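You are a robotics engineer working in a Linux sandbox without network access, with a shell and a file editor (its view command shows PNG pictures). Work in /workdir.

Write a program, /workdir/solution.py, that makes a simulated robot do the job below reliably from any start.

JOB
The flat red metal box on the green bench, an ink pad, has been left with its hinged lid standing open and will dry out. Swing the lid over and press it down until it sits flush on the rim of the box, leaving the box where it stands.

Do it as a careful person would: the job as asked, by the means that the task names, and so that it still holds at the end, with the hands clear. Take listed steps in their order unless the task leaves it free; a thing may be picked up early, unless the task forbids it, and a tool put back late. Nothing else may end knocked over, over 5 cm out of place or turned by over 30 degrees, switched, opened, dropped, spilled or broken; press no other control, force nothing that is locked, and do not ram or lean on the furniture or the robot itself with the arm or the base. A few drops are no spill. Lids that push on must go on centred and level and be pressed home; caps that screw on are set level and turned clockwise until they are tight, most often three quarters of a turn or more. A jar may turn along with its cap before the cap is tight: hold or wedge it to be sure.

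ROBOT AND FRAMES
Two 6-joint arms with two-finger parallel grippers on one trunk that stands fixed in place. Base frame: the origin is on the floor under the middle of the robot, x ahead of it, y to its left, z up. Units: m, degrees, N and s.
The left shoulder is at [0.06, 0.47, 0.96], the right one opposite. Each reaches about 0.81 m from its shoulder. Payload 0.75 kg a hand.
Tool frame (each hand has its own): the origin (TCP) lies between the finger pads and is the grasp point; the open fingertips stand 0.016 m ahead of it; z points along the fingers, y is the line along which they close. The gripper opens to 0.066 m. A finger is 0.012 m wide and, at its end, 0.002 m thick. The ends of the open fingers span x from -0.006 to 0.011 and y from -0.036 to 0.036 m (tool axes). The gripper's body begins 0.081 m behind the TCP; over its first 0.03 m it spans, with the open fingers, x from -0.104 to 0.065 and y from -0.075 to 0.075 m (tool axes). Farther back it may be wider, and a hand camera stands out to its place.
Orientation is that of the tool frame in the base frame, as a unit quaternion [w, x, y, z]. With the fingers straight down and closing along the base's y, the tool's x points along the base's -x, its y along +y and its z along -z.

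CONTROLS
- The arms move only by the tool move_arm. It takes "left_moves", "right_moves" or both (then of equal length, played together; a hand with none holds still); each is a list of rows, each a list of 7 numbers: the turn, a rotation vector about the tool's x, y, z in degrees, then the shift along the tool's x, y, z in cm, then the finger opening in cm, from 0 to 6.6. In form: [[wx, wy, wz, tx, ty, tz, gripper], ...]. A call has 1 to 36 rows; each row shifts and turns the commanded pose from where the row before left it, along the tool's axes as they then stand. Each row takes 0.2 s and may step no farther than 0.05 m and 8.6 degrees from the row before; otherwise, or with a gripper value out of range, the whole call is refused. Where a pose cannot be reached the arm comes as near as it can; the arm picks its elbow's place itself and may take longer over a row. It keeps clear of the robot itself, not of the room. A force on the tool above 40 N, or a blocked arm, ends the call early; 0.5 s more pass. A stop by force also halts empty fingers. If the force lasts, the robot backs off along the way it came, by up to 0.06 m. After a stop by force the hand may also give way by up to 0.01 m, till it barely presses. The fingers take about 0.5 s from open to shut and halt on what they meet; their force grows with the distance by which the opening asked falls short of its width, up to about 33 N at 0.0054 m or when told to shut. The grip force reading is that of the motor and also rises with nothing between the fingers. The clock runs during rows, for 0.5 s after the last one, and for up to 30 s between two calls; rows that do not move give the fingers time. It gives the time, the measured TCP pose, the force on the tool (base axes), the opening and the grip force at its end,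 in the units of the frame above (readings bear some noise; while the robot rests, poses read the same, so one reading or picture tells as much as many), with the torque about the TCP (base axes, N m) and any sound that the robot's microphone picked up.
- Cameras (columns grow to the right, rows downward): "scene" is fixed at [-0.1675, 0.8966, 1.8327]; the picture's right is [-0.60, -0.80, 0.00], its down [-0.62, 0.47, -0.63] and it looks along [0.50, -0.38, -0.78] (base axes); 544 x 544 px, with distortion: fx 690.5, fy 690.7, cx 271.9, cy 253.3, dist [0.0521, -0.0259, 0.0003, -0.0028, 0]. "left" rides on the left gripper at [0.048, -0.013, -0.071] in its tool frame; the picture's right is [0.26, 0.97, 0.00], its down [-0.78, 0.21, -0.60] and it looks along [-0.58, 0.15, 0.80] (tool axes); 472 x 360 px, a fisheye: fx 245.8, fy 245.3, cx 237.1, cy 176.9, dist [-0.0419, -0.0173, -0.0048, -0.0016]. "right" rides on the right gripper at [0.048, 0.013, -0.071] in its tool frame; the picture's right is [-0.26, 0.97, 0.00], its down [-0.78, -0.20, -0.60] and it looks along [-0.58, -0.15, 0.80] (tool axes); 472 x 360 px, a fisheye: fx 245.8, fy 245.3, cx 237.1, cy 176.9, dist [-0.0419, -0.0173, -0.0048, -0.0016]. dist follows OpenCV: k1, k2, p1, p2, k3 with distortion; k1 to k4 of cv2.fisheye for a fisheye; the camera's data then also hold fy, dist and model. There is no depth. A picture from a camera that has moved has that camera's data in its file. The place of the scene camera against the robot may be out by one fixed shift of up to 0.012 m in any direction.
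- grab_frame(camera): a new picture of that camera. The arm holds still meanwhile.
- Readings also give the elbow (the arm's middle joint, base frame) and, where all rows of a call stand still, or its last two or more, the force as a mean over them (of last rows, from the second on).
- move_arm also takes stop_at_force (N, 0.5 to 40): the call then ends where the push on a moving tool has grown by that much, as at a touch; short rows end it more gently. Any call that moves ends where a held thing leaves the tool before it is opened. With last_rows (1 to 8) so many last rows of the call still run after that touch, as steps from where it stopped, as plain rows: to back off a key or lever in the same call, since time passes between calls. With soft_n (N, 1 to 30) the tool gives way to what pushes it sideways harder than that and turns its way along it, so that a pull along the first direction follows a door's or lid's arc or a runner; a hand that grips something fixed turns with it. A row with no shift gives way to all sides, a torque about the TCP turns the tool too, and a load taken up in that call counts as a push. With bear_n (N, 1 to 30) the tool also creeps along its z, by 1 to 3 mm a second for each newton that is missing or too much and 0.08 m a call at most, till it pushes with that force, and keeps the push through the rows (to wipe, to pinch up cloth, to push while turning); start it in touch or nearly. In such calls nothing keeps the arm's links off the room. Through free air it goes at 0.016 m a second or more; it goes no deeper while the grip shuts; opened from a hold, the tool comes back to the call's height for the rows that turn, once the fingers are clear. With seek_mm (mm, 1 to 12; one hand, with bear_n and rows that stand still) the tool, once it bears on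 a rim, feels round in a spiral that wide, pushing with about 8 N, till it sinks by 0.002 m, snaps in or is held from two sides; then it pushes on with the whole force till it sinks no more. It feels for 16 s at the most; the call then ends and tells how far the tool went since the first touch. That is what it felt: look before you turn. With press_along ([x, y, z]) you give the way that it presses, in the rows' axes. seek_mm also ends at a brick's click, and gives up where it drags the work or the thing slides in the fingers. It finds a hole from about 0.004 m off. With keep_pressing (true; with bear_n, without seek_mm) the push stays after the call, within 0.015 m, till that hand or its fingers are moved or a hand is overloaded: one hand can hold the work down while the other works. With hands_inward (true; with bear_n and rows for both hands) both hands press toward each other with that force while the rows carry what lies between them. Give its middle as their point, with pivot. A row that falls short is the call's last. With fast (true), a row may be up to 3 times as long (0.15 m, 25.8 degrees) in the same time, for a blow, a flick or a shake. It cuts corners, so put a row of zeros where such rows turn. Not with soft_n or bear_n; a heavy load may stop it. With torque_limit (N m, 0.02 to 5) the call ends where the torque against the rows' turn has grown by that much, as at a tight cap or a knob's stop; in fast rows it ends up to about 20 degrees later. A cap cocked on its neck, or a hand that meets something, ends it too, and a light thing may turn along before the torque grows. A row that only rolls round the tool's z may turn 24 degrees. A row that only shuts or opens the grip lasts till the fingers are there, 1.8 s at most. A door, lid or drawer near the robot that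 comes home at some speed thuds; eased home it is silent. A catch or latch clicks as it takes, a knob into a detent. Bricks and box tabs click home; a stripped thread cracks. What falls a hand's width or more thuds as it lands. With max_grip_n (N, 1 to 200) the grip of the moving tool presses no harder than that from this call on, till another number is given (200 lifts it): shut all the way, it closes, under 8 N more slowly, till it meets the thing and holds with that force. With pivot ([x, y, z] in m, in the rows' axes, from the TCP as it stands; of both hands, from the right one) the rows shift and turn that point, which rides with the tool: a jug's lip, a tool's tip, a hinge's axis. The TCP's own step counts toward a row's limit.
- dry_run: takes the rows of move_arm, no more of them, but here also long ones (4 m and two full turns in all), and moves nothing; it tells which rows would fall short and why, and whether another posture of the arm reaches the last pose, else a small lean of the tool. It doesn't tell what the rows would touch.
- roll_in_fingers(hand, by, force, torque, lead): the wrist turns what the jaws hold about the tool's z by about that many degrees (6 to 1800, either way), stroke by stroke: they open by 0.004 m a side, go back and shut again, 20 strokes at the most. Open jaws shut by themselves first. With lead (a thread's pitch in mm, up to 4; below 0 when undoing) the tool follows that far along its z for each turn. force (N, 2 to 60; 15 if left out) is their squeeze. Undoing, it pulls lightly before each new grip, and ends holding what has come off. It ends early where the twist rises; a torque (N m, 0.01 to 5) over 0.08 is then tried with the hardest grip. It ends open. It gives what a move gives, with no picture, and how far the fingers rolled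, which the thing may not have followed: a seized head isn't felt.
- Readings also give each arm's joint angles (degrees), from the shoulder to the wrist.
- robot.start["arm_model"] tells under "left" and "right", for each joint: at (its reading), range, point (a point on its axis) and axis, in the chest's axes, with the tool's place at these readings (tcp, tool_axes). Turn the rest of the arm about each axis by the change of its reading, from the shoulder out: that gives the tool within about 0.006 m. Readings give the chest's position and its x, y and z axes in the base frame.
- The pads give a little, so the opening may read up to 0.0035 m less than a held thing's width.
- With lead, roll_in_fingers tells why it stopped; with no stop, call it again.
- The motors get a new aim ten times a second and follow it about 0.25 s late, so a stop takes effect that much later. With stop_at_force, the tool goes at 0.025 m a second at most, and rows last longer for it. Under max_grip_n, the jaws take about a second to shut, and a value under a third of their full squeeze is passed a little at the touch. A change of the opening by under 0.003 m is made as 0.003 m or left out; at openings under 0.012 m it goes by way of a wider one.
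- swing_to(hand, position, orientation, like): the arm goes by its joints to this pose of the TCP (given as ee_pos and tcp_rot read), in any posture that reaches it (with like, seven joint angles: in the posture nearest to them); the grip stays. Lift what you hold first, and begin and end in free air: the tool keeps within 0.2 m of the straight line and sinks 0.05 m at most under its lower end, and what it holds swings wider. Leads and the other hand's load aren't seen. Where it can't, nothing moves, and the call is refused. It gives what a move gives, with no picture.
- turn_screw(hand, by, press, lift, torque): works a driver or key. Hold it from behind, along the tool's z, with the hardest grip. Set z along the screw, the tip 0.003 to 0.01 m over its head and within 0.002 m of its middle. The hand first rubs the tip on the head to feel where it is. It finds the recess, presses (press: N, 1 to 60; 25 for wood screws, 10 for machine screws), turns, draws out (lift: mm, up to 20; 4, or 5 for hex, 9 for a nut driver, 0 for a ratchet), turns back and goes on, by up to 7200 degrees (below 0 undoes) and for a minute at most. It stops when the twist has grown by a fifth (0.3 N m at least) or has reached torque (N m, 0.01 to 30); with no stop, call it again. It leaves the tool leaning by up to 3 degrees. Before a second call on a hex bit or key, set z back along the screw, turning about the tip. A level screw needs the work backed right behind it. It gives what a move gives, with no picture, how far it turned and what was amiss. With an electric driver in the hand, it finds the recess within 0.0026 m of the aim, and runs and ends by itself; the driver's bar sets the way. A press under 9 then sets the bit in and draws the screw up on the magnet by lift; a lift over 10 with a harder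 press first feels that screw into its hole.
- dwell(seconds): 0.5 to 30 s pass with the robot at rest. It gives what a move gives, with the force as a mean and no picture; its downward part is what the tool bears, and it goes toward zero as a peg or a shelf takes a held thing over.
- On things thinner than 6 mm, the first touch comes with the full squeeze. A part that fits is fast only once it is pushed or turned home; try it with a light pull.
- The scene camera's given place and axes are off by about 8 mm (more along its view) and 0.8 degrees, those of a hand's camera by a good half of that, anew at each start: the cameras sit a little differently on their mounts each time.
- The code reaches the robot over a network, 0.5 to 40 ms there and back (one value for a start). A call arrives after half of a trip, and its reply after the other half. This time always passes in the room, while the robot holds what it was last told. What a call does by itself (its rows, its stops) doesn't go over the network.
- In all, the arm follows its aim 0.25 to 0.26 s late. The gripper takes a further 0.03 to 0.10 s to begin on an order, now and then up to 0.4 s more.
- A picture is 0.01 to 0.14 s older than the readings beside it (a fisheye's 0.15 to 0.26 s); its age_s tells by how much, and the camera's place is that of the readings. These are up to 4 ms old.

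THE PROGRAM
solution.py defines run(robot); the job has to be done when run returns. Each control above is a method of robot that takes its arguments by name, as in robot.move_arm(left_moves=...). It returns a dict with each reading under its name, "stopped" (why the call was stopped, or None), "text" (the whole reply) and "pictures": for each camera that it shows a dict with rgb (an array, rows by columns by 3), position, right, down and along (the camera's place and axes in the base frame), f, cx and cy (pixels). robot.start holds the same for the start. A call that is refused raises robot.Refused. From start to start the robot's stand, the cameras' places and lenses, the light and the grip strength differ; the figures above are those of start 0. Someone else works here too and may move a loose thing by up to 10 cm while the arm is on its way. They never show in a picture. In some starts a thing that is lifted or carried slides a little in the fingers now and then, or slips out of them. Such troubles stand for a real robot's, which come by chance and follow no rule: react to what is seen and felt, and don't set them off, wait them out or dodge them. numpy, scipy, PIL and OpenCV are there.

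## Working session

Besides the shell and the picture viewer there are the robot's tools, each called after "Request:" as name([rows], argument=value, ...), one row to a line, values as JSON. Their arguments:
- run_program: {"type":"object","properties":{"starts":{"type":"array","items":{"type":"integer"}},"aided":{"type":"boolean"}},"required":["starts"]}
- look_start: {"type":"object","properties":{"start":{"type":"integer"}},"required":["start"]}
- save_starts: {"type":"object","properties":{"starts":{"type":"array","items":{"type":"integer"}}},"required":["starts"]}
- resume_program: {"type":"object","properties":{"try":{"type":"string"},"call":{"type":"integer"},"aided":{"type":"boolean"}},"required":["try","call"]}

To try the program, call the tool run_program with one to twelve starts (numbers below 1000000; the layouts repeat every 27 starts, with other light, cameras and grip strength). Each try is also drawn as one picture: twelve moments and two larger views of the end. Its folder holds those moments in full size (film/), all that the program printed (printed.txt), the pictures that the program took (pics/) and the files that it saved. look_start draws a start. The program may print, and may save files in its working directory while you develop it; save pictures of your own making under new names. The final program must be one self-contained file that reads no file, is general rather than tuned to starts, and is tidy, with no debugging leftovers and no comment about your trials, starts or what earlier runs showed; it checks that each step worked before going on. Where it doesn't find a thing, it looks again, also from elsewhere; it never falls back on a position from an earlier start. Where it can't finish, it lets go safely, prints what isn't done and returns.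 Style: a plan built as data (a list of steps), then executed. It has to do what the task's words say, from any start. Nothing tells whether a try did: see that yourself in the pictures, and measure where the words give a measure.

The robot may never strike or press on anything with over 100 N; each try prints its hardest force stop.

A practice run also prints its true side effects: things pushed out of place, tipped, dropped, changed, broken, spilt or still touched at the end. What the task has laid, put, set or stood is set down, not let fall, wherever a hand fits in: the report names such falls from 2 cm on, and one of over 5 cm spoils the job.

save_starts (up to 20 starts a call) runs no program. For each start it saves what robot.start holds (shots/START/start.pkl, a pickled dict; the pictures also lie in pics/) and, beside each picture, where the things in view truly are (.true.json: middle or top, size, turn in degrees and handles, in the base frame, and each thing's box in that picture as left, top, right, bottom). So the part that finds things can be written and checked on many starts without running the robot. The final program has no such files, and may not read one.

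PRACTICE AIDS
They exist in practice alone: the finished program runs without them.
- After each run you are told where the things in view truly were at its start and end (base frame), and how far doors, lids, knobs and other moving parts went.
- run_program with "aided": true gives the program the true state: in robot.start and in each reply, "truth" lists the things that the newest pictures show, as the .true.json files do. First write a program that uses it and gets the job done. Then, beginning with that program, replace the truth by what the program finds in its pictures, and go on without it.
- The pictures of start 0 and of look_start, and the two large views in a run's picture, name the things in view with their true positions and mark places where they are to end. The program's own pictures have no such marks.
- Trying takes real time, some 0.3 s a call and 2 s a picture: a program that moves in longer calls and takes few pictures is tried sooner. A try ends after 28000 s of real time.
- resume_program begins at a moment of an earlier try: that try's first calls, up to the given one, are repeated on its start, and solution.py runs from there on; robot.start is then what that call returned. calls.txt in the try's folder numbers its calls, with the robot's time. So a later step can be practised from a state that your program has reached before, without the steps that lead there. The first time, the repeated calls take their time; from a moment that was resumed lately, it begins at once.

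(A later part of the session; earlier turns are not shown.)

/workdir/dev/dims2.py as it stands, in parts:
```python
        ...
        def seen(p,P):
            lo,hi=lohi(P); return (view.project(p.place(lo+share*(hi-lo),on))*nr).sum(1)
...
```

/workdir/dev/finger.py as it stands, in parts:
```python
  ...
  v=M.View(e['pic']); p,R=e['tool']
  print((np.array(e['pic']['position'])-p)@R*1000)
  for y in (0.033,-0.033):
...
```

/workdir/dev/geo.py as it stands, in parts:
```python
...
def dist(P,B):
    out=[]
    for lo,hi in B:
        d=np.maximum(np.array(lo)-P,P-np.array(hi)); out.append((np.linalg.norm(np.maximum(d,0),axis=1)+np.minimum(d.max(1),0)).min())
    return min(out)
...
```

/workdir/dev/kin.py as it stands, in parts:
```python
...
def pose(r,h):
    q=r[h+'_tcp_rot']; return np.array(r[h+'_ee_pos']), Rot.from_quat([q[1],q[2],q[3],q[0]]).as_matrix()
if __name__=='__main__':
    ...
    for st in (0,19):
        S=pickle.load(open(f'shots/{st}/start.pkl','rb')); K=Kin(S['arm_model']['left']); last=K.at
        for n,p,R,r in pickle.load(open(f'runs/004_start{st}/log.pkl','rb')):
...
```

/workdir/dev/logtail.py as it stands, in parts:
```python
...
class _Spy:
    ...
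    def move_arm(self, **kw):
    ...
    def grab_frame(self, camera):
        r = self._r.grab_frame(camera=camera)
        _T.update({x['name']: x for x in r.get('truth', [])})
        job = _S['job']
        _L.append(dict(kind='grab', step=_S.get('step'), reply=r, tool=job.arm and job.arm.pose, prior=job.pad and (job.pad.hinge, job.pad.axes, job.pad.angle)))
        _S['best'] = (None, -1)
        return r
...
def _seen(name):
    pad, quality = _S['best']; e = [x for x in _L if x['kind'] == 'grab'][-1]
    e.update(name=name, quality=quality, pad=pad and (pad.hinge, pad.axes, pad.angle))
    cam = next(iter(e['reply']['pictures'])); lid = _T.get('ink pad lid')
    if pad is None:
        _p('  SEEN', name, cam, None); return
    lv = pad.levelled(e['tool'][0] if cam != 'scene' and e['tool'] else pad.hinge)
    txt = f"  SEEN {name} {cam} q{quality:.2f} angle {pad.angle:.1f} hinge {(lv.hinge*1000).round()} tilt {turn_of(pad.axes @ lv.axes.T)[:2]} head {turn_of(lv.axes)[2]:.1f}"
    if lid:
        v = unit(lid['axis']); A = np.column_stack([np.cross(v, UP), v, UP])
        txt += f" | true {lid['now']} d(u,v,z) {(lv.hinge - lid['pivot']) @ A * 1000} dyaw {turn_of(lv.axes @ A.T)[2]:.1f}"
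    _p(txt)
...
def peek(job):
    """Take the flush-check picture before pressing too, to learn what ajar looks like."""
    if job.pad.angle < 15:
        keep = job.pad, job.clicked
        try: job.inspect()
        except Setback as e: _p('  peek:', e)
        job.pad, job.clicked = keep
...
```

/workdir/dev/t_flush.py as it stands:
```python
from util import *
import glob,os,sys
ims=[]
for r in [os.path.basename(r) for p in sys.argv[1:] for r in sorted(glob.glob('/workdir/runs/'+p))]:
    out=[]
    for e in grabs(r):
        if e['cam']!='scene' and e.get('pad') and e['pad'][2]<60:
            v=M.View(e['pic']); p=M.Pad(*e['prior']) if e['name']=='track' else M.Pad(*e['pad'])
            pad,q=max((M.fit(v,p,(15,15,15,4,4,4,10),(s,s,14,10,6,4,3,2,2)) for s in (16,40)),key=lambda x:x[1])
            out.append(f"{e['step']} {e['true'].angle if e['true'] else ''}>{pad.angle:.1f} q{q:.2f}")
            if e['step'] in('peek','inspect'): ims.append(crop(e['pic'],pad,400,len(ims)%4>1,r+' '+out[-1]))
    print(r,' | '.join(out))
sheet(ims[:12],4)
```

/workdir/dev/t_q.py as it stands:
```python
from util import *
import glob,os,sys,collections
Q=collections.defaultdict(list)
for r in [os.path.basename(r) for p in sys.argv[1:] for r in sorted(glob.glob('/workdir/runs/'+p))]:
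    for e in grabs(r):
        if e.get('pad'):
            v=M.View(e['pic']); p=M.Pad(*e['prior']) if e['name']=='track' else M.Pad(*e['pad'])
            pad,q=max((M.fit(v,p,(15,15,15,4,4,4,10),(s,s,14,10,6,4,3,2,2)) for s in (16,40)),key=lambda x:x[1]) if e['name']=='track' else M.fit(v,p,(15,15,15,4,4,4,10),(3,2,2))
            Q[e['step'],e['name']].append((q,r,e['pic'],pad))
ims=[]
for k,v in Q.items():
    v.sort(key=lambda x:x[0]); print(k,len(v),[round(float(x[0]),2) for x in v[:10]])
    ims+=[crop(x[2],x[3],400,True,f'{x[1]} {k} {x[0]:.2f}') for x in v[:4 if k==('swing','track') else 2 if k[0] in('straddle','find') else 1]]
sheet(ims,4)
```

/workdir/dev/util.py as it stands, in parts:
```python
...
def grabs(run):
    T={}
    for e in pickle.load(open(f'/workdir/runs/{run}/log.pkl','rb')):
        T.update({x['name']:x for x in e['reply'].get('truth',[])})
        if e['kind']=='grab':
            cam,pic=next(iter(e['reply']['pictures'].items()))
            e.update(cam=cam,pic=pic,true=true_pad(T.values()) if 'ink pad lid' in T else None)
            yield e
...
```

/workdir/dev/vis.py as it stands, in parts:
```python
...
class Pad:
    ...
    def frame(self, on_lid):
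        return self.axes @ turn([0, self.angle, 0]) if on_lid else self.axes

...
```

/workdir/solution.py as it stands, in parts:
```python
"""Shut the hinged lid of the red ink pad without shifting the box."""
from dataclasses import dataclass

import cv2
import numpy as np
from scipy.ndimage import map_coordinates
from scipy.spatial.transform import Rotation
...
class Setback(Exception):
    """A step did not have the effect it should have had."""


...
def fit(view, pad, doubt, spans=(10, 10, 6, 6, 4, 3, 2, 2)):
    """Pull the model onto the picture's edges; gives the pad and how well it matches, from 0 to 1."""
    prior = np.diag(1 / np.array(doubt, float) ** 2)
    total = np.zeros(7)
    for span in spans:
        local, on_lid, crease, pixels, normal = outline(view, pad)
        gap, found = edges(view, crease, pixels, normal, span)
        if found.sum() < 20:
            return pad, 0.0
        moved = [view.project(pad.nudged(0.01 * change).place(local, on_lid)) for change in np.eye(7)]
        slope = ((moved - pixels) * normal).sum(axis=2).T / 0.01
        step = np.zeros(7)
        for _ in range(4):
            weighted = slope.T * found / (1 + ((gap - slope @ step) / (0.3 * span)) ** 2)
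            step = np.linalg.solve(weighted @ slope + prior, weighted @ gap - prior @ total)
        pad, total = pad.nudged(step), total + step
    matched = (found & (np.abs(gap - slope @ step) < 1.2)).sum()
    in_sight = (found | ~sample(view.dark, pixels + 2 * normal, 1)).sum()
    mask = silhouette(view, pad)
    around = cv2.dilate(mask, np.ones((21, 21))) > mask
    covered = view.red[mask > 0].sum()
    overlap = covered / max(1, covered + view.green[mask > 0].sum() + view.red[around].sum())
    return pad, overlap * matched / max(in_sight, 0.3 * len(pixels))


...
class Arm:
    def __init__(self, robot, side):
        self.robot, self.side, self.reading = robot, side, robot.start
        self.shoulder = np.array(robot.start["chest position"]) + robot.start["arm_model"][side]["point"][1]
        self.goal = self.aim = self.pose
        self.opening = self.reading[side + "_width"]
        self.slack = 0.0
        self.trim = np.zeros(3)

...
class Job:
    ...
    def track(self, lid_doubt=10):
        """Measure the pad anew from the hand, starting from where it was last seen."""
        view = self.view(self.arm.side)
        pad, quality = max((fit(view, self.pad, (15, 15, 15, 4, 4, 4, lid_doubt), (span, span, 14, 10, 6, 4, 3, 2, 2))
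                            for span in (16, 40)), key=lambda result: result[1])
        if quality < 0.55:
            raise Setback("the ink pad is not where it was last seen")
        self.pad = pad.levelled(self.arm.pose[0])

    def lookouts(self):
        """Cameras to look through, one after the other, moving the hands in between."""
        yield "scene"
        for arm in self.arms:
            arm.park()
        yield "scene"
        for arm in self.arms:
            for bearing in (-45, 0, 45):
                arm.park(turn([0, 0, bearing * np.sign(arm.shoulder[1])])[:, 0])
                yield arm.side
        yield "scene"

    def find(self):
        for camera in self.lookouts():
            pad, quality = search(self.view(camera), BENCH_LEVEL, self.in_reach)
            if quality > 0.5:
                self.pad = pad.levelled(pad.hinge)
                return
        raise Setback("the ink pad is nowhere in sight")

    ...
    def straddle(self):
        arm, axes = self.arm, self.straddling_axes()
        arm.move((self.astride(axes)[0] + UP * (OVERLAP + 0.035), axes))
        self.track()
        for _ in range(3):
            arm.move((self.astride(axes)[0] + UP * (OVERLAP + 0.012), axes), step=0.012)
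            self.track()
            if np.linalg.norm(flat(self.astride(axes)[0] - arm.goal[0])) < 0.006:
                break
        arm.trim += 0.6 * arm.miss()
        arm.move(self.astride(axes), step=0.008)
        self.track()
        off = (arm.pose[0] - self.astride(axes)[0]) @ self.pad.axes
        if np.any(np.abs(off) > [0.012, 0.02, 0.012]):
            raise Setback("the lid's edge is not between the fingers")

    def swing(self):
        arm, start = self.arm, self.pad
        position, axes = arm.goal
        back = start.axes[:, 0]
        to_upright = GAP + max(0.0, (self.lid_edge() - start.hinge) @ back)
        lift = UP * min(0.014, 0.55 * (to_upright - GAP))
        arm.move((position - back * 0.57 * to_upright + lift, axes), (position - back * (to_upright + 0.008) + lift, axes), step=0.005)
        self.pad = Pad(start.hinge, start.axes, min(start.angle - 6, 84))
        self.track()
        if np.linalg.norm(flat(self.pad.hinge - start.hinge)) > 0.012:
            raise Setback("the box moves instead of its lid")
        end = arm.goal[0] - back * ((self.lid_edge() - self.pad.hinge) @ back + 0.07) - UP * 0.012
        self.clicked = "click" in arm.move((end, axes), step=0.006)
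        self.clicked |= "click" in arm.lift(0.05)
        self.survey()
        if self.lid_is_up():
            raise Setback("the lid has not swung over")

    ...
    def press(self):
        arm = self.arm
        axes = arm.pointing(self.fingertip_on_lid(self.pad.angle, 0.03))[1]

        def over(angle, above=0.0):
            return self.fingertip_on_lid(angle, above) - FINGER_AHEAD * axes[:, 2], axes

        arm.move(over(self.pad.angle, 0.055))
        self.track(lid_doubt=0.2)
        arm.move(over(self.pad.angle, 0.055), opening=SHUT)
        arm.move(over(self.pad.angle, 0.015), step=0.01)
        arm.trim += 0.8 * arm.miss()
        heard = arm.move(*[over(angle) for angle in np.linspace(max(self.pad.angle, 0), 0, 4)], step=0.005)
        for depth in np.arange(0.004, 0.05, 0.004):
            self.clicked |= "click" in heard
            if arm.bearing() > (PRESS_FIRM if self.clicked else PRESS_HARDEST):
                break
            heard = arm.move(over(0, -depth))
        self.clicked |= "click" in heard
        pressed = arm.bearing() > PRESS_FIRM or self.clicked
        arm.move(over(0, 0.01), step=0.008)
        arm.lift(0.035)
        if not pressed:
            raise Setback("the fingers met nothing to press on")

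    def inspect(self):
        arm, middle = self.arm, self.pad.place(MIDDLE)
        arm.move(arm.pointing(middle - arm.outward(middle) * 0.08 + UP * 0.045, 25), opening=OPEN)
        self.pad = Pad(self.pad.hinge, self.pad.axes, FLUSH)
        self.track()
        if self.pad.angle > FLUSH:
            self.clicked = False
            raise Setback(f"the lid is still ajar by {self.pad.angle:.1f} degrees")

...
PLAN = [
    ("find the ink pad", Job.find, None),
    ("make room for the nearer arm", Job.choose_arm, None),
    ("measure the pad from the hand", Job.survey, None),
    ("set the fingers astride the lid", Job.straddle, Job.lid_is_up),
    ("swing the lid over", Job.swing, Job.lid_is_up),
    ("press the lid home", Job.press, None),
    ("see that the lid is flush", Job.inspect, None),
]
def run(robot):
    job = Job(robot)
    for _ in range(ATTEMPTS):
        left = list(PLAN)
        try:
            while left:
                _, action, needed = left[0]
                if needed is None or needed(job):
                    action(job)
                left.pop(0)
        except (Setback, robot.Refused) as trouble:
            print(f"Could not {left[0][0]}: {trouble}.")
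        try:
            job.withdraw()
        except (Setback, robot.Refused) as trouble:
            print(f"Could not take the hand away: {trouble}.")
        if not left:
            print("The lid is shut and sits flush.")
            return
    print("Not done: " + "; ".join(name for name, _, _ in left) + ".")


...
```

View /workdir/dev/a.png

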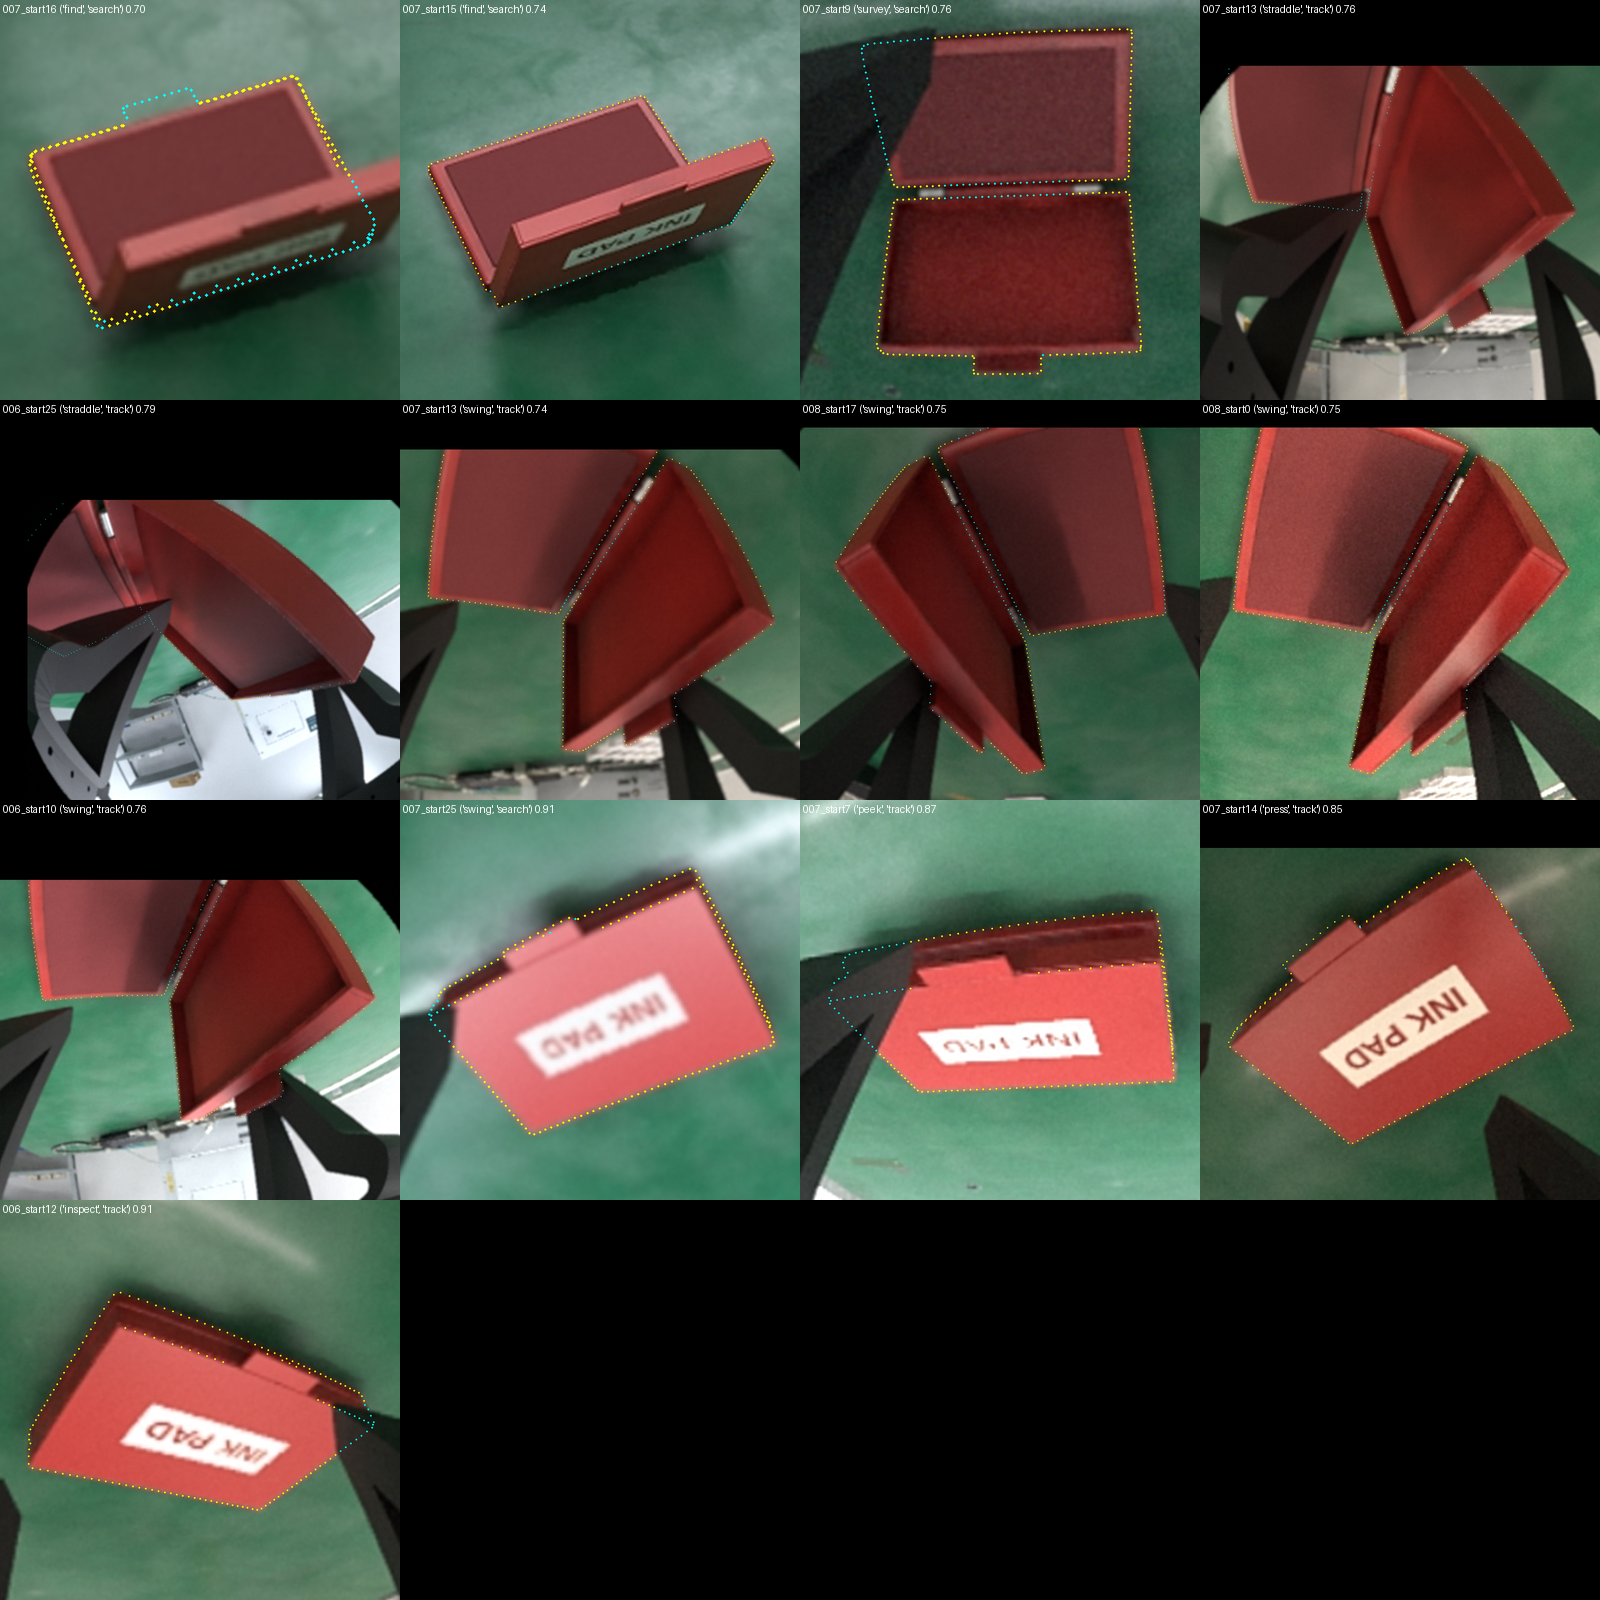

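```bash
cd /workdir && cp main.py dev/main_v2.py && cat > main.py <<'E'
"""Shut the hinged lid of the red ink pad without shifting the box.

A model of the pad is fitted to the pictures, which gives its hinge and the angle of its lid.
One finger swings the lid over, the shut fingers press it down until it clicks, and a low
look from the hand shows whether it sits flush. Units: metres, degrees and newtons.
"""
from dataclasses import dataclass, replace
from typing import Callable, NamedTuple

import cv2
import numpy as np
from scipy.ndimage import map_coordinates
from scipy.spatial.transform import Rotation


class Block(NamedTuple):
    on_lid: bool
    low: np.ndarray
    high: np.ndarray


UP = np.array([0.0, 0.0, 1.0])

# The shape of the shut pad: origin mid-hinge, x to the back, y along the hinge, z up.
BASE = Block(False, np.array([-0.0748, -0.055, -0.0065]), np.array([-0.003, 0.055, -0.0015]))
LID = Block(True, np.array([-0.075, -0.055, 0.0]), np.array([-0.003, 0.055, 0.0096]))
TAB = Block(True, np.array([-0.083, -0.014, 0.008]), np.array([-0.075, 0.014, 0.0096]))
HINGE = Block(False, np.array([-0.003, -0.05, -0.0015]), np.array([0.0, 0.05, 0.002]))
MIDDLE = np.array([-0.039, 0.0, 0.0])
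BENCH_LEVEL = 0.77      # only seeds the fit, which takes the distance from the pad's size

# The arms.
FINGER_AHEAD = 0.016    # from the TCP to the fingertips
WRIST_BEHIND = 0.200    # from the TCP to the wrist's centre
UPPER_ARM, FOREARM = 0.306, 0.300
EASY_REACH = 0.545      # shoulder to wrist; in a straighter arm, friction reads as a large force
OPEN, SHUT = 0.066, 0.0
SLACK_RISING, SLACK_SINKING = 2.1, -0.4     # how far the shoulder joint stays below its command
MOST_ROWS = 36

# The job.
GAP = 0.013             # between the far finger and the lid's edge as the hand comes down
OVERLAP = 0.033         # how far that finger reaches down behind the lid
ASIDE = 0.040           # how far off its middle a fully leaning finger crosses the lid's edge
PRESSABLE = 50          # a lid below this angle can be pushed down from above
PRESS_RADIUS = 0.060    # from the hinge to where the fingers press
PRESS_FIRM = 13         # the push that ends the press once the catch has clicked
PRESS_HARDEST = 34      # the push that ends it without a click
FLUSH = 1.2             # the largest measured angle at which the lid counts as shut
ATTEMPTS = 5


def length(vector):
    return np.linalg.norm(vector)


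def unit(vector):
    return np.asarray(vector, float) / length(vector)


def flat(vector):
    return np.asarray(vector, float) * [1, 1, 0]


def turn(degrees):
    return Rotation.from_rotvec(degrees, degrees=True).as_matrix()


def turn_of(matrix):
    return Rotation.from_matrix(matrix).as_rotvec(degrees=True)


class Setback(Exception):
    """A step did not have the effect it should have had."""


# ---------------------------------------------------------------- seeing

@dataclass(frozen=True)
class Pad:
    """Where the ink pad lies in the base frame, and how far its lid is open."""
    hinge: np.ndarray
    axes: np.ndarray
    angle: float

    def place(self, points, on_lid=False):
        """Points of the pad's shape in the base frame."""
        points = np.asarray(points, float)
        swung = points @ turn([0, self.angle, 0]).T
        return self.hinge + np.where(np.asarray(on_lid)[..., None], swung, points) @ self.axes.T

    @property
    def middle(self):
        return self.place(MIDDLE)

    @property
    def lid_edge(self):
        return self.place([TAB.low[0], 0, TAB.high[2]], on_lid=True)

    def nudged(self, step):
        """The pad after a shift (3 x millimetres), a turn (3 x degrees) and a swing of the lid."""
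        return Pad(self.hinge + step[:3] / 1000, turn(step[3:6]) @ self.axes, self.angle + step[6])

    def levelled(self, about):
        """The pad lies level, so a tilt in its fit is an error of the viewer's pose: take it out."""
        fix = Rotation.align_vectors([UP], [self.axes[:, 2]])[0].as_matrix()
        return Pad(about + fix @ (self.hinge - about), fix @ self.axes, self.angle)


class View:
    """A picture, sorted by colour, with the geometry of its camera."""

    def __init__(self, picture):
        self.origin = np.array(picture["position"], float)
        self.axes = np.array([picture[key] for key in ("right", "down", "along")], float)
        self.focal = np.array([picture["f"], picture.get("fy", picture["f"])])
        self.centre = np.array([picture["cx"], picture["cy"]])
        self.dist = np.array(picture.get("dist", np.zeros(5)), float)
        self.fisheye = picture.get("model") == "fisheye"
        r, g, b = cv2.split(cv2.GaussianBlur(picture["rgb"].astype(np.float32), (0, 0), 0.7))
        self.redness, self.brightness = r - g, (r + g) / 2
        self.red = (r - np.maximum(g, b) > 0.17 * r + 8) & (np.abs(g - b) < 0.5 * (r - np.minimum(g, b)))
        self.green = g - r > 0.12 * g + 2
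        self.dark = ~self.red & ~self.green & (np.maximum(r, g) < 95)

    def project(self, points):
        local = (points - self.origin) @ self.axes.T
        if self.fisheye:
            side = np.maximum(np.hypot(local[:, 0], local[:, 1]), 1e-9)
            theta = np.minimum(np.arctan2(side, local[:, 2]), 1.35)
            bent = theta * np.polyval([*self.dist[::-1], 1], theta ** 2)
            image = local[:, :2] * (bent / side)[:, None]
        else:
            k1, k2, p1, p2, k3 = self.dist
            x, y = np.clip(local[:, :2] / np.maximum(local[:, 2:], 1e-3), -1, 1).T
            r2 = x * x + y * y
            gain = np.polyval([k3, k2, k1, 1], r2)
            image = np.column_stack([x * gain + 2 * p1 * x * y + p2 * (r2 + 2 * x * x),
                                     y * gain + 2 * p2 * x * y + p1 * (r2 + 2 * y * y)])
        return image * self.focal + self.centre

    def on_level(self, pixel, height):
        """The point at the given height that a pixel shows."""
        image = ((np.asarray(pixel, float) - self.centre) / self.focal).reshape(1, 1, 2)
        undistort = cv2.fisheye.undistortPoints if self.fisheye else cv2.undistortPoints
        ray = np.array([*undistort(image, np.eye(3), self.dist).ravel(), 1.0]) @ self.axes
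        return self.origin + ray * (height - self.origin[2]) / min(ray[2], -1e-3)


def sample(image, pixels, outside=0):
    order = 1 if image.dtype.kind == "f" else 0
    return map_coordinates(image, [pixels[..., 1], pixels[..., 0]], order=order, cval=outside)


def silhouette(view, pad):
    mask = np.zeros(view.red.shape, np.uint8)
    grid = np.array(np.meshgrid(*[(0, 0.5, 1)] * 3)).reshape(3, -1).T
    for on_lid, low, high in (BASE, LID, TAB, HINGE):
        pixels = view.project(pad.place(low + grid * (high - low), on_lid))
        cv2.fillConvexPoly(mask, cv2.convexHull(np.round(pixels * 8).astype(np.int32)), 1, shift=3)
    return mask


def outline(view, pad):
    """Points on the pad's outline and on the crease between the top and front of a lowered lid.

    For each: its place in the shape, whether it is on the lid, whether it is on the crease,
    its pixel and the outward normal there.
    """
    points = []
    for block in (BASE, LID, TAB):
        on_lid, low, high = block
        eye = (view.origin - pad.hinge) @ pad.axes @ turn([0, pad.angle * on_lid, 0])
        facing = np.array([eye < low, eye > high])
        shows_crease = block is LID and pad.angle < 15 and eye[2] > high[2] and eye[0] < low[0] - 0.04
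        for k in range(3):
            i, j = (k + 1) % 3, (k + 2) % 3
            count = max(1, round((high[k] - low[k]) / 0.003))
            for a, b in ((0, 0), (0, 1), (1, 0), (1, 1)):
                crease = shows_crease and (k, a, b) == (1, 1, 0)
                if facing[a, i] == facing[b, j] and not crease:
                    continue
                share = np.zeros((count, 3))
                share[:, i], share[:, j], share[:, k] = a, b, (np.arange(count) + 0.5) / count
                points += [(point, on_lid, crease, np.eye(3)[k], (low + high) / 2)
                           for point in low + share * (high - low) if not crease or abs(point[1]) > 0.02]
    local, on_lid, crease, direction, middle = map(np.array, zip(*points))
    pixels = view.project(pad.place(local, on_lid))
    along = view.project(pad.place(local + 1e-4 * direction, on_lid)) - pixels
    inside = np.where(crease[:, None], flat(middle - local), middle - local)
    inward = view.project(pad.place(local + 0.01 * inside, on_lid)) - pixels
    normal = along[:, ::-1] * [1, -1] / (np.linalg.norm(along, axis=1, keepdims=True) + 1e-12)
    normal *= -np.sign((normal * inward).sum(axis=1))[:, None]
    mask = silhouette(view, pad)
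    keep = crease | (sample(mask, pixels + 2 * normal) + sample(mask, pixels + 4 * normal) == 0)
    return local[keep], on_lid[keep], crease[keep], pixels[keep], normal[keep]


def edges(view, crease, pixels, normal, span):
    """For each outline point: how many pixels farther out the picture's edge is, and if there is one."""
    offsets = np.arange(-span - 2, span + 2.01, 0.5)
    spots = pixels[:, None] + normal[:, None] * offsets[:, None]
    red, dark = sample(view.red, spots), sample(view.dark, spots, outside=1)
    level = np.where(crease[:, None], sample(view.brightness, spots), sample(view.redness, spots))
    fall = level[:, :-2] - level[:, 2:]
    valid = red[:, :-8] & ~dark[:, 8:] & (red[:, 8:] == crease[:, None])
    best = np.argmax(fall[:, 3:-3] * valid, axis=1)
    rows = np.arange(len(best))
    before, peak, after = (fall[rows, best + k] for k in (2, 3, 4))
    fine = np.clip(0.5 * (before - after) / np.minimum(before - 2 * peak + after, -1e-3), -1, 1)
    return offsets[best + 4] + 0.5 * fine, valid[rows, best] & (peak > 5)


def fit(view, pad, doubt, spans=(10, 10, 6, 6, 4, 3, 2, 2)):
    """Pull the model onto the picture's edges; gives the pad and how well it matches, from 0 to 1.

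    doubt tells how freely each of the numbers of Pad.nudged may change, and spans how many
    pixels away an edge is sought in each round.
    """
    prior = np.diag(1 / np.array(doubt, float) ** 2)
    total = np.zeros(7)
    for span in spans:
        local, on_lid, crease, pixels, normal = outline(view, pad)
        gap, found = edges(view, crease, pixels, normal, span)
        if found.sum() < 20:
            return pad, 0.0
        moved = [view.project(pad.nudged(0.01 * change).place(local, on_lid)) for change in np.eye(7)]
        slope = ((moved - pixels) * normal).sum(axis=2).T / 0.01
        step = np.zeros(7)
        for _ in range(4):
            weighted = slope.T * found / (1 + ((gap - slope @ step) / (0.3 * span)) ** 2)
            step = np.linalg.solve(weighted @ slope + prior, weighted @ gap - prior @ total)
        pad, total = pad.nudged(step), total + step
    matched = (found & (np.abs(gap - slope @ step) < 1.2)).sum()
    in_sight = (found | ~sample(view.dark, pixels + 2 * normal, outside=1)).sum()
    mask = silhouette(view, pad)
    around = cv2.dilate(mask, np.ones((21, 21))) > mask
    covered = view.red[mask > 0].sum()
    overlap = covered / max(1, covered + view.green[mask > 0].sum() + view.red[around].sum())
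    return pad, overlap * matched / max(in_sight, 0.3 * len(pixels))


def best_of(fits):
    return max(fits, key=lambda result: result[1], default=(None, 0.0))


def search(view, height, plausible):
    """Try the model, at all headings and openings, on every red patch at a plausible place."""
    joined = cv2.morphologyEx(view.red.astype(np.uint8), cv2.MORPH_CLOSE, np.ones((7, 7)))
    count, labels, stats, centroids = cv2.connectedComponentsWithStats(joined)
    guesses = []
    for n in range(1, count):
        x, y, width, depth, area = stats[n]
        middle = view.on_level(centroids[n], height)
        area = area * (length(middle - view.origin) / view.focal[0]) ** 2
        if not (0.0015 < area < 0.03 and plausible(middle)):
            continue
        margin = int(0.6 * max(width, depth))
        evidence = np.where(labels == n, 0.9, -0.1 - view.green).astype(np.float32)
        evidence = np.pad(evidence, margin)[y:y + depth + 2 * margin, x:x + width + 2 * margin]
        for angle in (0, 40, 75, 110):
            matches = []
            for heading in range(0, 360, 15):
                axes = turn([0, 0, heading])
                mask = silhouette(view, Pad(middle - axes @ MIDDLE, axes, angle))
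                left, top, w, h = cv2.boundingRect(mask)
                if 0 < h <= evidence.shape[0] and 0 < w <= evidence.shape[1]:
                    shape = mask[top:top + h, left:left + w].astype(np.float32)
                    _, score, _, corner = cv2.minMaxLoc(cv2.matchTemplate(evidence, shape, cv2.TM_CCORR))
                    moved = view.on_level(centroids[n] + corner + [x - left, y - top] - margin, height)
                    matches.append((score, Pad(moved - axes @ MIDDLE, axes, angle)))
            guesses += [pad for _, pad in sorted(matches, key=lambda match: -match[0])[:4]]
    return best_of(fit(view, pad, (30, 30, 20, 3, 3, 10, 15)) for pad in guesses)


# ---------------------------------------------------------------- moving

class Arm:
    """One arm, moved to poses in the base frame. A pose is (position, tool axes as columns).

    goal is where the tool should be; aim is what has been commanded to get the soft arm there.
    """

    def __init__(self, robot, side):
        self.robot, self.side, self.reading = robot, side, robot.start
        self.shoulder = np.array(robot.start["chest position"]) + robot.start["arm_model"][side]["point"][1]
        self.goal = self.aim = self.pose
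        self.opening = OPEN
        self.reach = EASY_REACH
        self.slack = 0.0
        self.trim = np.zeros(3)

    @property
    def pose(self):
        w, x, y, z = self.reading[self.side + "_tcp_rot"]
        return np.array(self.reading[self.side + "_ee_pos"]), Rotation.from_quat([x, y, z, w]).as_matrix()

    @property
    def push(self):
        """How hard the tool presses down."""
        return self.reading[self.side + "_force"][2]

    def outward(self, point):
        return unit(flat(point - self.shoulder))

    def stretch(self, pose):
        """From the shoulder to the wrist."""
        return pose[0] - WRIST_BEHIND * pose[1][:, 2] - self.shoulder

    def elevation(self, pose):
        """The upper arm's angle above the level."""
        wrist = self.stretch(pose)
        bend = (UPPER_ARM ** 2 + wrist @ wrist - FOREARM ** 2) / (2 * UPPER_ARM * length(wrist))
        return np.degrees(np.arcsin(unit(wrist)[2]) + np.arccos(min(bend, 1.0)))

    def pointing(self, tip, least_lean=0):
        """The pose with the fingertips at this point, as upright as an easy reach allows."""
        outward = self.outward(tip)
        for lean in np.radians(np.arange(least_lean, 61)):
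            z, y = outward * np.sin(lean) - UP * np.cos(lean), np.cross(UP, outward)
            pose = tip - FINGER_AHEAD * z, np.column_stack([np.cross(y, z), y, z])
            if length(self.stretch(pose)) < self.reach:
                break
        return pose

    def rows_to_goal(self, step):
        """Rows that take the aim to the goal, raised about the shoulder by that joint's slack."""
        position, axes = self.aim
        raised = turn(self.slack * unit(np.cross(self.stretch(self.goal), UP)))
        self.aim = self.shoulder + raised @ (self.goal[0] + self.trim - self.shoulder), raised @ self.goal[1]
        shift, spin = self.aim[0] - position, turn_of(axes.T @ self.aim[1])
        count = int(np.ceil(max(1, length(shift) / step, length(spin) / 8)))
        return [[*(spin / count), *(100 * shift / count @ axes @ turn(spin * n / count)), 100 * self.opening]
                for n in range(count)]

    def play(self, rows):
        """Run the rows and give what was heard."""
        heard = ""
        for first in range(0, len(rows), MOST_ROWS):
            part = np.array(rows[first:first + MOST_ROWS]).round(6).tolist()
            self.reading = self.robot.move_arm(**{self.side + "_moves": part})
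            heard += str(self.reading.get("heard", ""))
            if self.reading["stopped"]:
                self.goal = self.aim = self.pose
                self.slack, self.trim = 0.0, np.zeros(3)
                self.reach -= 0.01
                raise Setback(self.reading["stopped"])
        return heard

    def move(self, *poses, step=0.03, opening=None):
        """Go through the poses in straight lines, come to rest and give what was heard."""
        if opening is not None:
            self.opening = opening
        rows = []
        for position, axes in poses:
            origin, origin_axes = self.goal
            spin = turn_of(origin_axes.T @ axes)
            count = int(np.ceil(max(1, length(position - origin) / step, length(spin) / 6)))
            for share in np.arange(1, count + 1) / count:
                goal = origin + share * (position - origin), origin_axes @ turn(share * spin)
                rise = self.elevation(goal) - self.elevation(self.goal)
                slack = SLACK_RISING if rise > 0 else SLACK_SINKING
                if abs(rise) > 0.05 and slack != self.slack:
                    self.slack = slack
                    rows += self.rows_to_goal(0.03)
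                self.goal = goal
                rows += self.rows_to_goal(0.045)
        return self.play(rows + [[0, 0, 0, 0, 0, 0, 100 * self.opening]] * 2)

    def correct(self, share):
        """Make up for this share of the present miss, until the hand is next lifted."""
        self.trim += share * (self.goal[0] - self.pose[0])

    def lift(self, height):
        self.trim = np.zeros(3)
        return self.move((self.goal[0] + UP * height, self.goal[1]), step=0.015)

    def park(self, outward=None):
        """Draw the hand back to a place high over the bench, near its own shoulder."""
        outward = self.outward(self.goal[0]) if outward is None else outward
        self.move(self.pointing(self.shoulder + outward * 0.3 + UP * 0.07), opening=OPEN)


# ---------------------------------------------------------------- the job

class Job:
    """The steps of the plan, and what they have found out so far."""

    def __init__(self, robot):
        self.robot = robot
        self.arms = [Arm(robot, side) for side in ("left", "right")]
        self.arm = self.pad = None
        self.heard = ""

    def view(self, camera):
        return View(self.robot.grab_frame(camera=camera)["pictures"][camera])

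    def in_reach(self, point):
        return min(length(point - arm.shoulder) for arm in self.arms) < 0.9

    def lid_is_up(self):
        return self.pad.angle > PRESSABLE

    def track(self, lid_doubt=10):
        """Measure the pad anew from the hand, beginning where it was last seen."""
        view, doubt = self.view(self.arm.side), (15, 15, 15, 4, 4, 4, lid_doubt)
        pad, quality = best_of(fit(view, self.pad, doubt, (span, span, 14, 10, 6, 4, 3, 2, 2))
                               for span in (16, 40))
        if quality < 0.55:
            raise Setback("the ink pad is not where it was last seen")
        self.pad = pad.levelled(self.arm.pose[0])

    def lookouts(self):
        """Cameras to look through, one after the other, moving the hands in between."""
        yield "scene"
        for arm in self.arms:
            arm.park()
        yield "scene"
        for arm in self.arms:
            for bearing in (-45, 0, 45):
                arm.park(turn([0, 0, bearing * np.sign(arm.shoulder[1])])[:, 0])
                yield arm.side
        yield "scene"

    def find(self):
        for camera in self.lookouts():
            pad, quality = search(self.view(camera), BENCH_LEVEL, self.in_reach)
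            if quality > 0.5:
                self.pad = pad.levelled(pad.hinge)
                return
        raise Setback("the ink pad is nowhere in sight")

    def choose_arm(self):
        self.arm, idle = sorted(self.arms, key=lambda arm: length(self.pad.hinge - arm.shoulder))
        if length(flat(idle.pose[0] - self.pad.hinge)) < 0.4:
            idle.park()

    def survey(self):
        """Look down on the pad from the hand, following it if it lies elsewhere by now."""
        arm = self.arm
        for _ in range(3):
            middle = self.pad.middle
            arm.move(arm.pointing(middle - arm.outward(middle) * 0.07 + UP * 0.13), opening=OPEN)
            pad, quality = search(self.view(arm.side), middle[2], lambda point: length(point - middle) < 0.2)
            if quality < 0.4:
                break
            self.pad = pad.levelled(arm.pose[0])
            if quality > 0.7 and length(flat(self.pad.middle - middle)) < 0.05:
                return
        raise Setback("the hand's camera does not make out the ink pad")

    def astride(self, axes, above=0.0):
        """The pose with the lid's free edge between the open fingers, close to the far one."""
        back, along = self.pad.axes[:, 0], self.pad.axes[:, 1]
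        y, z = axes[:, 1] * np.sign(axes[:, 1] @ back), axes[:, 2]
        crossing = self.pad.lid_edge + along * ASIDE * (z @ along) / z[2]
        return crossing + y * (GAP - OPEN / 2) + z * (OVERLAP / -z[2] - FINGER_AHEAD) + UP * above, axes

    def straddling_axes(self):
        """Fingers across the lid, leaning only as the reach demands and mostly along the hinge.

        A lean to the back brings the near finger close to the lid, so it is traded against reach.
        """
        back, along = self.pad.axes[:, 0], self.pad.axes[:, 1]
        outward = self.arm.outward(self.pad.hinge)
        ahead, aside = (axis if axis @ outward > 0 else -axis for axis in (back, along))
        for lean in range(36):
            slopes = np.tan(np.radians([lean, min(2.5 * lean, 45)]))
            z = unit(ahead * slopes[0] + aside * slopes[1] - UP)
            x = unit(np.cross(back, z))
            x *= -np.sign(x @ aside)
            axes = np.column_stack([x, np.cross(z, x), z])
            if length(self.arm.stretch(self.astride(axes))) < self.arm.reach + 0.001 * lean:
                break
        return axes

    def straddle(self):
        """Line up over the lid's edge by sight, then lower the open fingers on either side of it."""
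        arm, axes = self.arm, self.straddling_axes()
        arm.move(self.astride(axes, OVERLAP + 0.035))
        self.track()
        for _ in range(3):
            arm.move(self.astride(axes, OVERLAP + 0.012), step=0.012)
            self.track()
            if length(flat(self.astride(axes)[0] - arm.goal[0])) < 0.006:
                break
        arm.correct(0.6)
        arm.move(self.astride(axes), step=0.008)
        self.track()
        miss = (arm.pose[0] - self.astride(axes)[0]) @ self.pad.axes
        if np.any(np.abs(miss) > [0.012, 0.02, 0.012]):
            raise Setback("the lid's edge is not between the fingers")

    def swing(self):
        """Draw the lid forward with the far finger, rising with its edge until it is past upright."""
        arm, hinge, back = self.arm, self.pad.hinge, self.pad.axes[:, 0]
        position, axes = arm.goal
        overhang = max(0.0, (self.pad.lid_edge - hinge) @ back)
        raised = position + UP * min(0.014, 0.55 * overhang)
        arm.move((raised - back * 0.57 * (GAP + overhang), axes),
                 (raised - back * (GAP + overhang + 0.008), axes), step=0.005)
        self.pad = replace(self.pad, angle=min(self.pad.angle - 6, 80))
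        self.track()
        if length(flat(self.pad.hinge - hinge)) > 0.012:
            raise Setback("the box moves along with its lid")
        rest = (self.pad.lid_edge - self.pad.hinge) @ back + 0.07
        self.heard = arm.move((arm.goal[0] - back * rest - UP * 0.012, axes), step=0.006)
        self.heard += arm.lift(0.05)
        self.survey()
        if self.lid_is_up():
            raise Setback("the lid has not swung over")

    def press(self):
        """Follow the lid down with the shut fingers, then press a little harder each time till it clicks."""
        arm = self.arm

        def spot(angle):
            return replace(self.pad, angle=max(angle, 0)).place([-PRESS_RADIUS, 0, LID.high[2]], on_lid=True)

        def over(angle, above=0.0):
            return spot(angle) + UP * above - FINGER_AHEAD * axes[:, 2], axes

        axes = arm.pointing(spot(self.pad.angle) + UP * 0.03)[1]
        arm.move(over(self.pad.angle, 0.055))
        self.track(lid_doubt=0.2 if self.pad.angle < 15 else 10)
        arm.move(over(self.pad.angle, 0.055), opening=SHUT)
        arm.move(over(self.pad.angle, 0.015), step=0.01)
        arm.correct(0.8)
        self.heard += arm.move(*[over(angle) for angle in np.linspace(self.pad.angle, 0, 4)], step=0.005)
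        for depth in np.arange(0.004, 0.05, 0.004):
            if arm.push > (PRESS_FIRM if "click" in self.heard else PRESS_HARDEST):
                break
            self.heard += arm.move(over(0, -depth))
        pressed = arm.push > PRESS_FIRM
        arm.move(over(0, 0.01), step=0.008)
        arm.lift(0.035)
        if not pressed:
            raise Setback("the fingers met nothing to press on")

    def inspect(self):
        """Measure the lid's angle from low in front, where a gap over the rim shows best."""
        arm, middle = self.arm, self.pad.middle
        arm.move(arm.pointing(middle - arm.outward(middle) * 0.08 + UP * 0.045, least_lean=25), opening=OPEN)
        self.pad = replace(self.pad, angle=FLUSH)
        self.track()
        if self.pad.angle > FLUSH:
            self.heard = ""
            raise Setback(f"the lid is still ajar by {self.pad.angle:.1f} degrees")

    def withdraw(self):
        if self.arm:
            self.arm.lift(max(0.02, self.pad.hinge[2] + 0.17 - self.arm.pose[0][2]))


class Step(NamedTuple):
    name: str
    action: Callable
    needed: Callable = lambda job: True


WITHDRAW = Step("lift the hand clear", Job.withdraw)
PLAN = [
    Step("find the ink pad", Job.find),
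    Step("make room for the nearer arm", Job.choose_arm),
    Step("measure the pad from the hand", Job.survey),
    Step("set the fingers astride the lid", Job.straddle, Job.lid_is_up),
    Step("swing the lid over", Job.swing, Job.lid_is_up),
    Step("press the lid home", Job.press),
    Step("see that the lid is flush", Job.inspect),
    WITHDRAW,
]


def execute(steps, job):
    """Do the steps in order until one fails; gives those that are left."""
    for index, step in enumerate(steps):
        try:
            if step.needed(job):
                step.action(job)
        except (Setback, job.robot.Refused) as trouble:
            print(f"Could not {step.name}: {trouble}.")
            return steps[index:]
    return []


def run(robot):
    job = Job(robot)
    for _ in range(ATTEMPTS):
        left = execute(PLAN, job)
        if not left:
            print("The lid is shut and sits flush.")
            return
        execute([WITHDRAW], job)
    print("Not done: " + "; ".join(step.name for step in left[:-1] or left) + ".")
E
awk 'length>110' main.py; python3 -m pyflakes main.py 2>&1 | head
sed -i "s/job.clicked/job.heard/g" dev/logtail.py
cd dev && python3 t_q.py '00[678]_*' && python3 t_flush.py '00[678]_*' | cut -c1-150 && cd .. && cat dev/t_search.py && time python3 dev/t_search.py | cut -c1-120
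```

```text
python3.13: No module named pyflakes
('find', 'search') 22 [0.72, 0.74, 0.8, 0.8, 0.8, 0.88, 0.9, 0.94, 0.99, 0.99]
('survey', 'search') 24 [0.92, 0.93, 0.94, 0.95, 0.98, 0.98, 0.98, 0.99, 0.99, 0.99]
('straddle', 'track') 60 [0.82, 0.87, 0.91, 0.95, 0.96, 0.97, 0.97, 0.97, 0.97, 0.98]
('swing', 'track') 20 [0.88, 0.94, 0.96, 0.96, 0.96, 0.96, 0.96, 0.97, 0.97, 0.97]
('swing', 'search') 20 [0.91, 0.91, 0.91, 0.91, 0.93, 0.94, 0.94, 0.95, 0.95, 0.95]
('peek', 'track') 17 [0.87, 0.94, 0.94, 0.95, 0.96, 0.97, 0.98, 0.98, 0.99, 0.99]
('press', 'track') 22 [0.85, 0.85, 0.87, 0.88, 0.89, 0.91, 0.93, 0.93, 0.93, 0.93]
('inspect', 'track') 20 [0.91, 0.92, 0.94, 0.95, 0.96, 0.96, 0.97, 0.97, 0.97, 0.98]
006_start0 swing 3.6>3.3 q0.95 | peek 3.6>3.9 q0.95 | press 3.6>4.6 q0.98 | inspect -0.0>0.1 q0.96
006_start1 swing 3.6>3.1 q1.00 | peek 3.6>3.5 q0.96 | press 3.6>4.7 q0.99 | inspect -0.0>-0.0 q0.99
006_start10 swing 3.7>2.9 q0.99 | peek 3.7>3.5 q0.98 | press 3.7>4.6 q0.98 | inspect -0.0>-0.0 q0.98
006_start12 swing 2.9>2.6 q0.97 | peek 2.9>3.1 q0.94 | press 2.9>4.1 q0.96 | inspect -0.0>0.1 q0.91
006_start25 swing 38.0>37.5 q0.95 | press 38.0>38.0 q0.93 | inspect -0.0>-0.2 q0.98
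006_start3 swing 2.9>3.5 q0.99 | peek 2.9>3.1 q0.98 | press 2.9>4.5 q0.93 | inspect -0.0>0.1 q0.99
007_start11 swing 3.6>4.1 q0.93 | peek 3.6>3.8 q0.99 | press 3.6>3.4 q0.97 | inspect -0.0>-0.1 q0.99
007_start13 swing 2.9>3.5 q0.91 | peek 2.9>2.8 q0.97 | press 2.9>2.5 q0.91 | inspect -0.0>-0.2 q0.97
007_start14 swing 2.9>4.0 q0.93 | peek 2.9>3.1 q1.00 | press 2.9>-4.3 q0.85 | inspect -0.0>-0.1 q0.99
007_start15 swing 3.6>3.4 q0.97 | peek 3.6>3.7 q0.99 | press 3.6>-4.8 q0.87 | inspect -0.0>-0.2 q0.97
007_start16 swing 3.7>3.9 q0.95 | peek 3.7>3.8 q0.99 | press 3.7>2.9 q0.96 | inspect -0.0>-0.1 q0.96
007_start19 swing 3.6>5.8 q0.94 | peek 3.6>3.9 q0.99 | press 3.6>4.0 q0.96 | inspect -0.0>0.1 q1.00
007_start2 swing 2.9>3.8 q0.94 | peek 2.9>2.9 q0.94 | press 2.9>3.9 q0.99 | inspect -0.0>-0.0 q0.94
007_start25 swing 2.9>2.4 q0.91 | peek 2.9>2.9 q1.00 | press 2.9>2.5 q0.88 | inspect -0.0>-0.1 q0.98
007_start4 swing 3.7>3.3 q0.98 | peek 3.7>3.8 q0.99 | press 3.7>4.6 q0.93 | inspect -0.0>0.1 q0.99
007_start5 swing 2.9>3.0 q0.96 | peek 2.9>3.2 q1.00 | press 2.9>3.4 q0.93 | inspect -0.0>-0.1 q1.00
007_start7 swing 3.7>2.5 q0.99 | peek 3.7>4.1 q0.87 | press 3.7>5.3 q0.93 | inspect -0.0>0.5 q0.92
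007_start9 swing 2.9>3.3 q0.94 | peek 2.9>2.9 q1.00 | press 2.9>3.5 q0.99 | inspect -0.0>-0.0 q0.97
008_start0 swing 3.7>3.5 q0.97 | press 3.7>4.0 q0.98 | survey -0.0>-3.3 q0.93 | press -0.0>-1.5 q0.89 | inspect -0.0>0.3 q0.95
008_start17 swing 3.6>4.3 q0.98 | press 3.6>4.3 q0.95 | survey -0.0>1.9 q0.96 | press -0.0>-3.3 q0.85 | inspect -0.0>-0.1 q0.98
import sys,time; sys.path.insert(0,'.'); sys.path.insert(0,'dev')
from main import *
import pickle,json,os
from vis import true_pad
np.set_printoptions(precision=1,suppress=True,linewidth=170)
ok=lambda p:min(np.linalg.norm(p-[0.06,s,0.96]) for s in(.47,-.47))<0.9
for i in sorted(map(int,os.listdir('shots'))):
    s=pickle.load(open(f'shots/{i}/start.pkl','rb')); tp=true_pad(json.load(open(f'shots/{i}/pics/000_scene.true.json'))['things'])
    t=time.time(); v=View(s['pictures']['scene']); pad,q=search(v,BENCH_LEVEL,ok); t=time.time()-t
    if pad is None: print(i,'none'); continue
    d=(pad.hinge-tp.hinge)*1000; r=turn_of(pad.axes@tp.axes.T)
    if '-v' in sys.argv or q<0.85 or abs(r).max()>4 or abs(d).max()>35: print(i,round(t,2),round(q,2),d,r,round(pad.angle,1))
3 0.79 0.84 [ 8.5 -8.  14.1] [-0.2 -8.6 -0. ] 123.1
15 0.5 0.76 [-13.4 -10.6   9.1] [-0.   0.1  0.7] 110.1
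16 0.42 0.81 [ 3.1 -1.8  5.5] [ 0.1 -0.2  0.4] 110.4
18 0.42 0.84 [-2.7 -6.3 -1.9] [-0.2  0.6 -0.5] 109.4
22 0.41 0.85 [-16.1   4.6   4.5] [-0.5  0.7 -0.1] 109.8
25 0.5 0.82 [  6.9   6.5 -11.5] [ 0.2  0.2 -0.7] 111.3
32 0.5 0.84 [ 6.1 -4.9 14. ] [ 0.8 -8.3 -1.2] 123.5
38 0.69 0.89 [ 0.2 -1.7 10.3] [ 0.2 -4.9 -0.5] 117.1
real	0m22.428s
user	0m22.260s
sys	0m0.180s
```

```bash
cd /workdir/dev && cat > t_flip.py <<'E'
from util import *
import glob,os,sys
got=[]
bo=M.best_of
def spy(f):
    got[:]=list(f); return bo(got)
M.best_of=spy
for r in [os.path.basename(r) for p in sys.argv[1:] for r in sorted(glob.glob('/workdir/runs/'+p))]:
    out=[]
    for e in grabs(r):
        if e['cam']!='scene' and e.get('name')=='search':
            t=e['true']; M.search(M.View(e['pic']),.77,lambda p:np.linalg.norm(p-t.middle)<.2)
            ok=lambda p:p.axes[:,0]@t.axes[:,0]>.98 and abs(p.angle-t.angle)<8
            out.append(f"{e['step']} right {max([q for p,q in got if ok(p)],default=0):.2f} n{sum(ok(p) for p,q in got)} wrong {max([q for p,q in got if not ok(p)],default=0):.2f} flip {max([q for p,q in got if p.axes[:,0]@t.axes[:,0]<0],default=0):.2f}")
    print(r,' | '.join(out))
E
python3 t_flip.py '00[67]_*'
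```

```text
Traceback (most recent call last):
  File "/workdir/dev/t_flip.py", line 12, in <module>
    t=e['true']; M.search(M.View(e['pic']),.77,lambda p:np.linalg.norm(p-t.middle)<.2)
                 ~~~~~~~~^^^^^^^^^^^^^^^^^^^^^^^^^^^^^^^^^^^^^^^^^^^^^^^^^^^^^^^^^^^^^
  File "/workdir/main.py", line 256, in search
    if not (0.0015 < area < 0.03 and plausible(middle)):
                                     ~~~~~~~~~^^^^^^^^
  File "/workdir/dev/t_flip.py", line 12, in <lambda>
    t=e['true']; M.search(M.View(e['pic']),.77,lambda p:np.linalg.norm(p-t.middle)<.2)
                                                                         ^^^^^^^^
AttributeError: 'Pad' object has no attribute 'middle'
```

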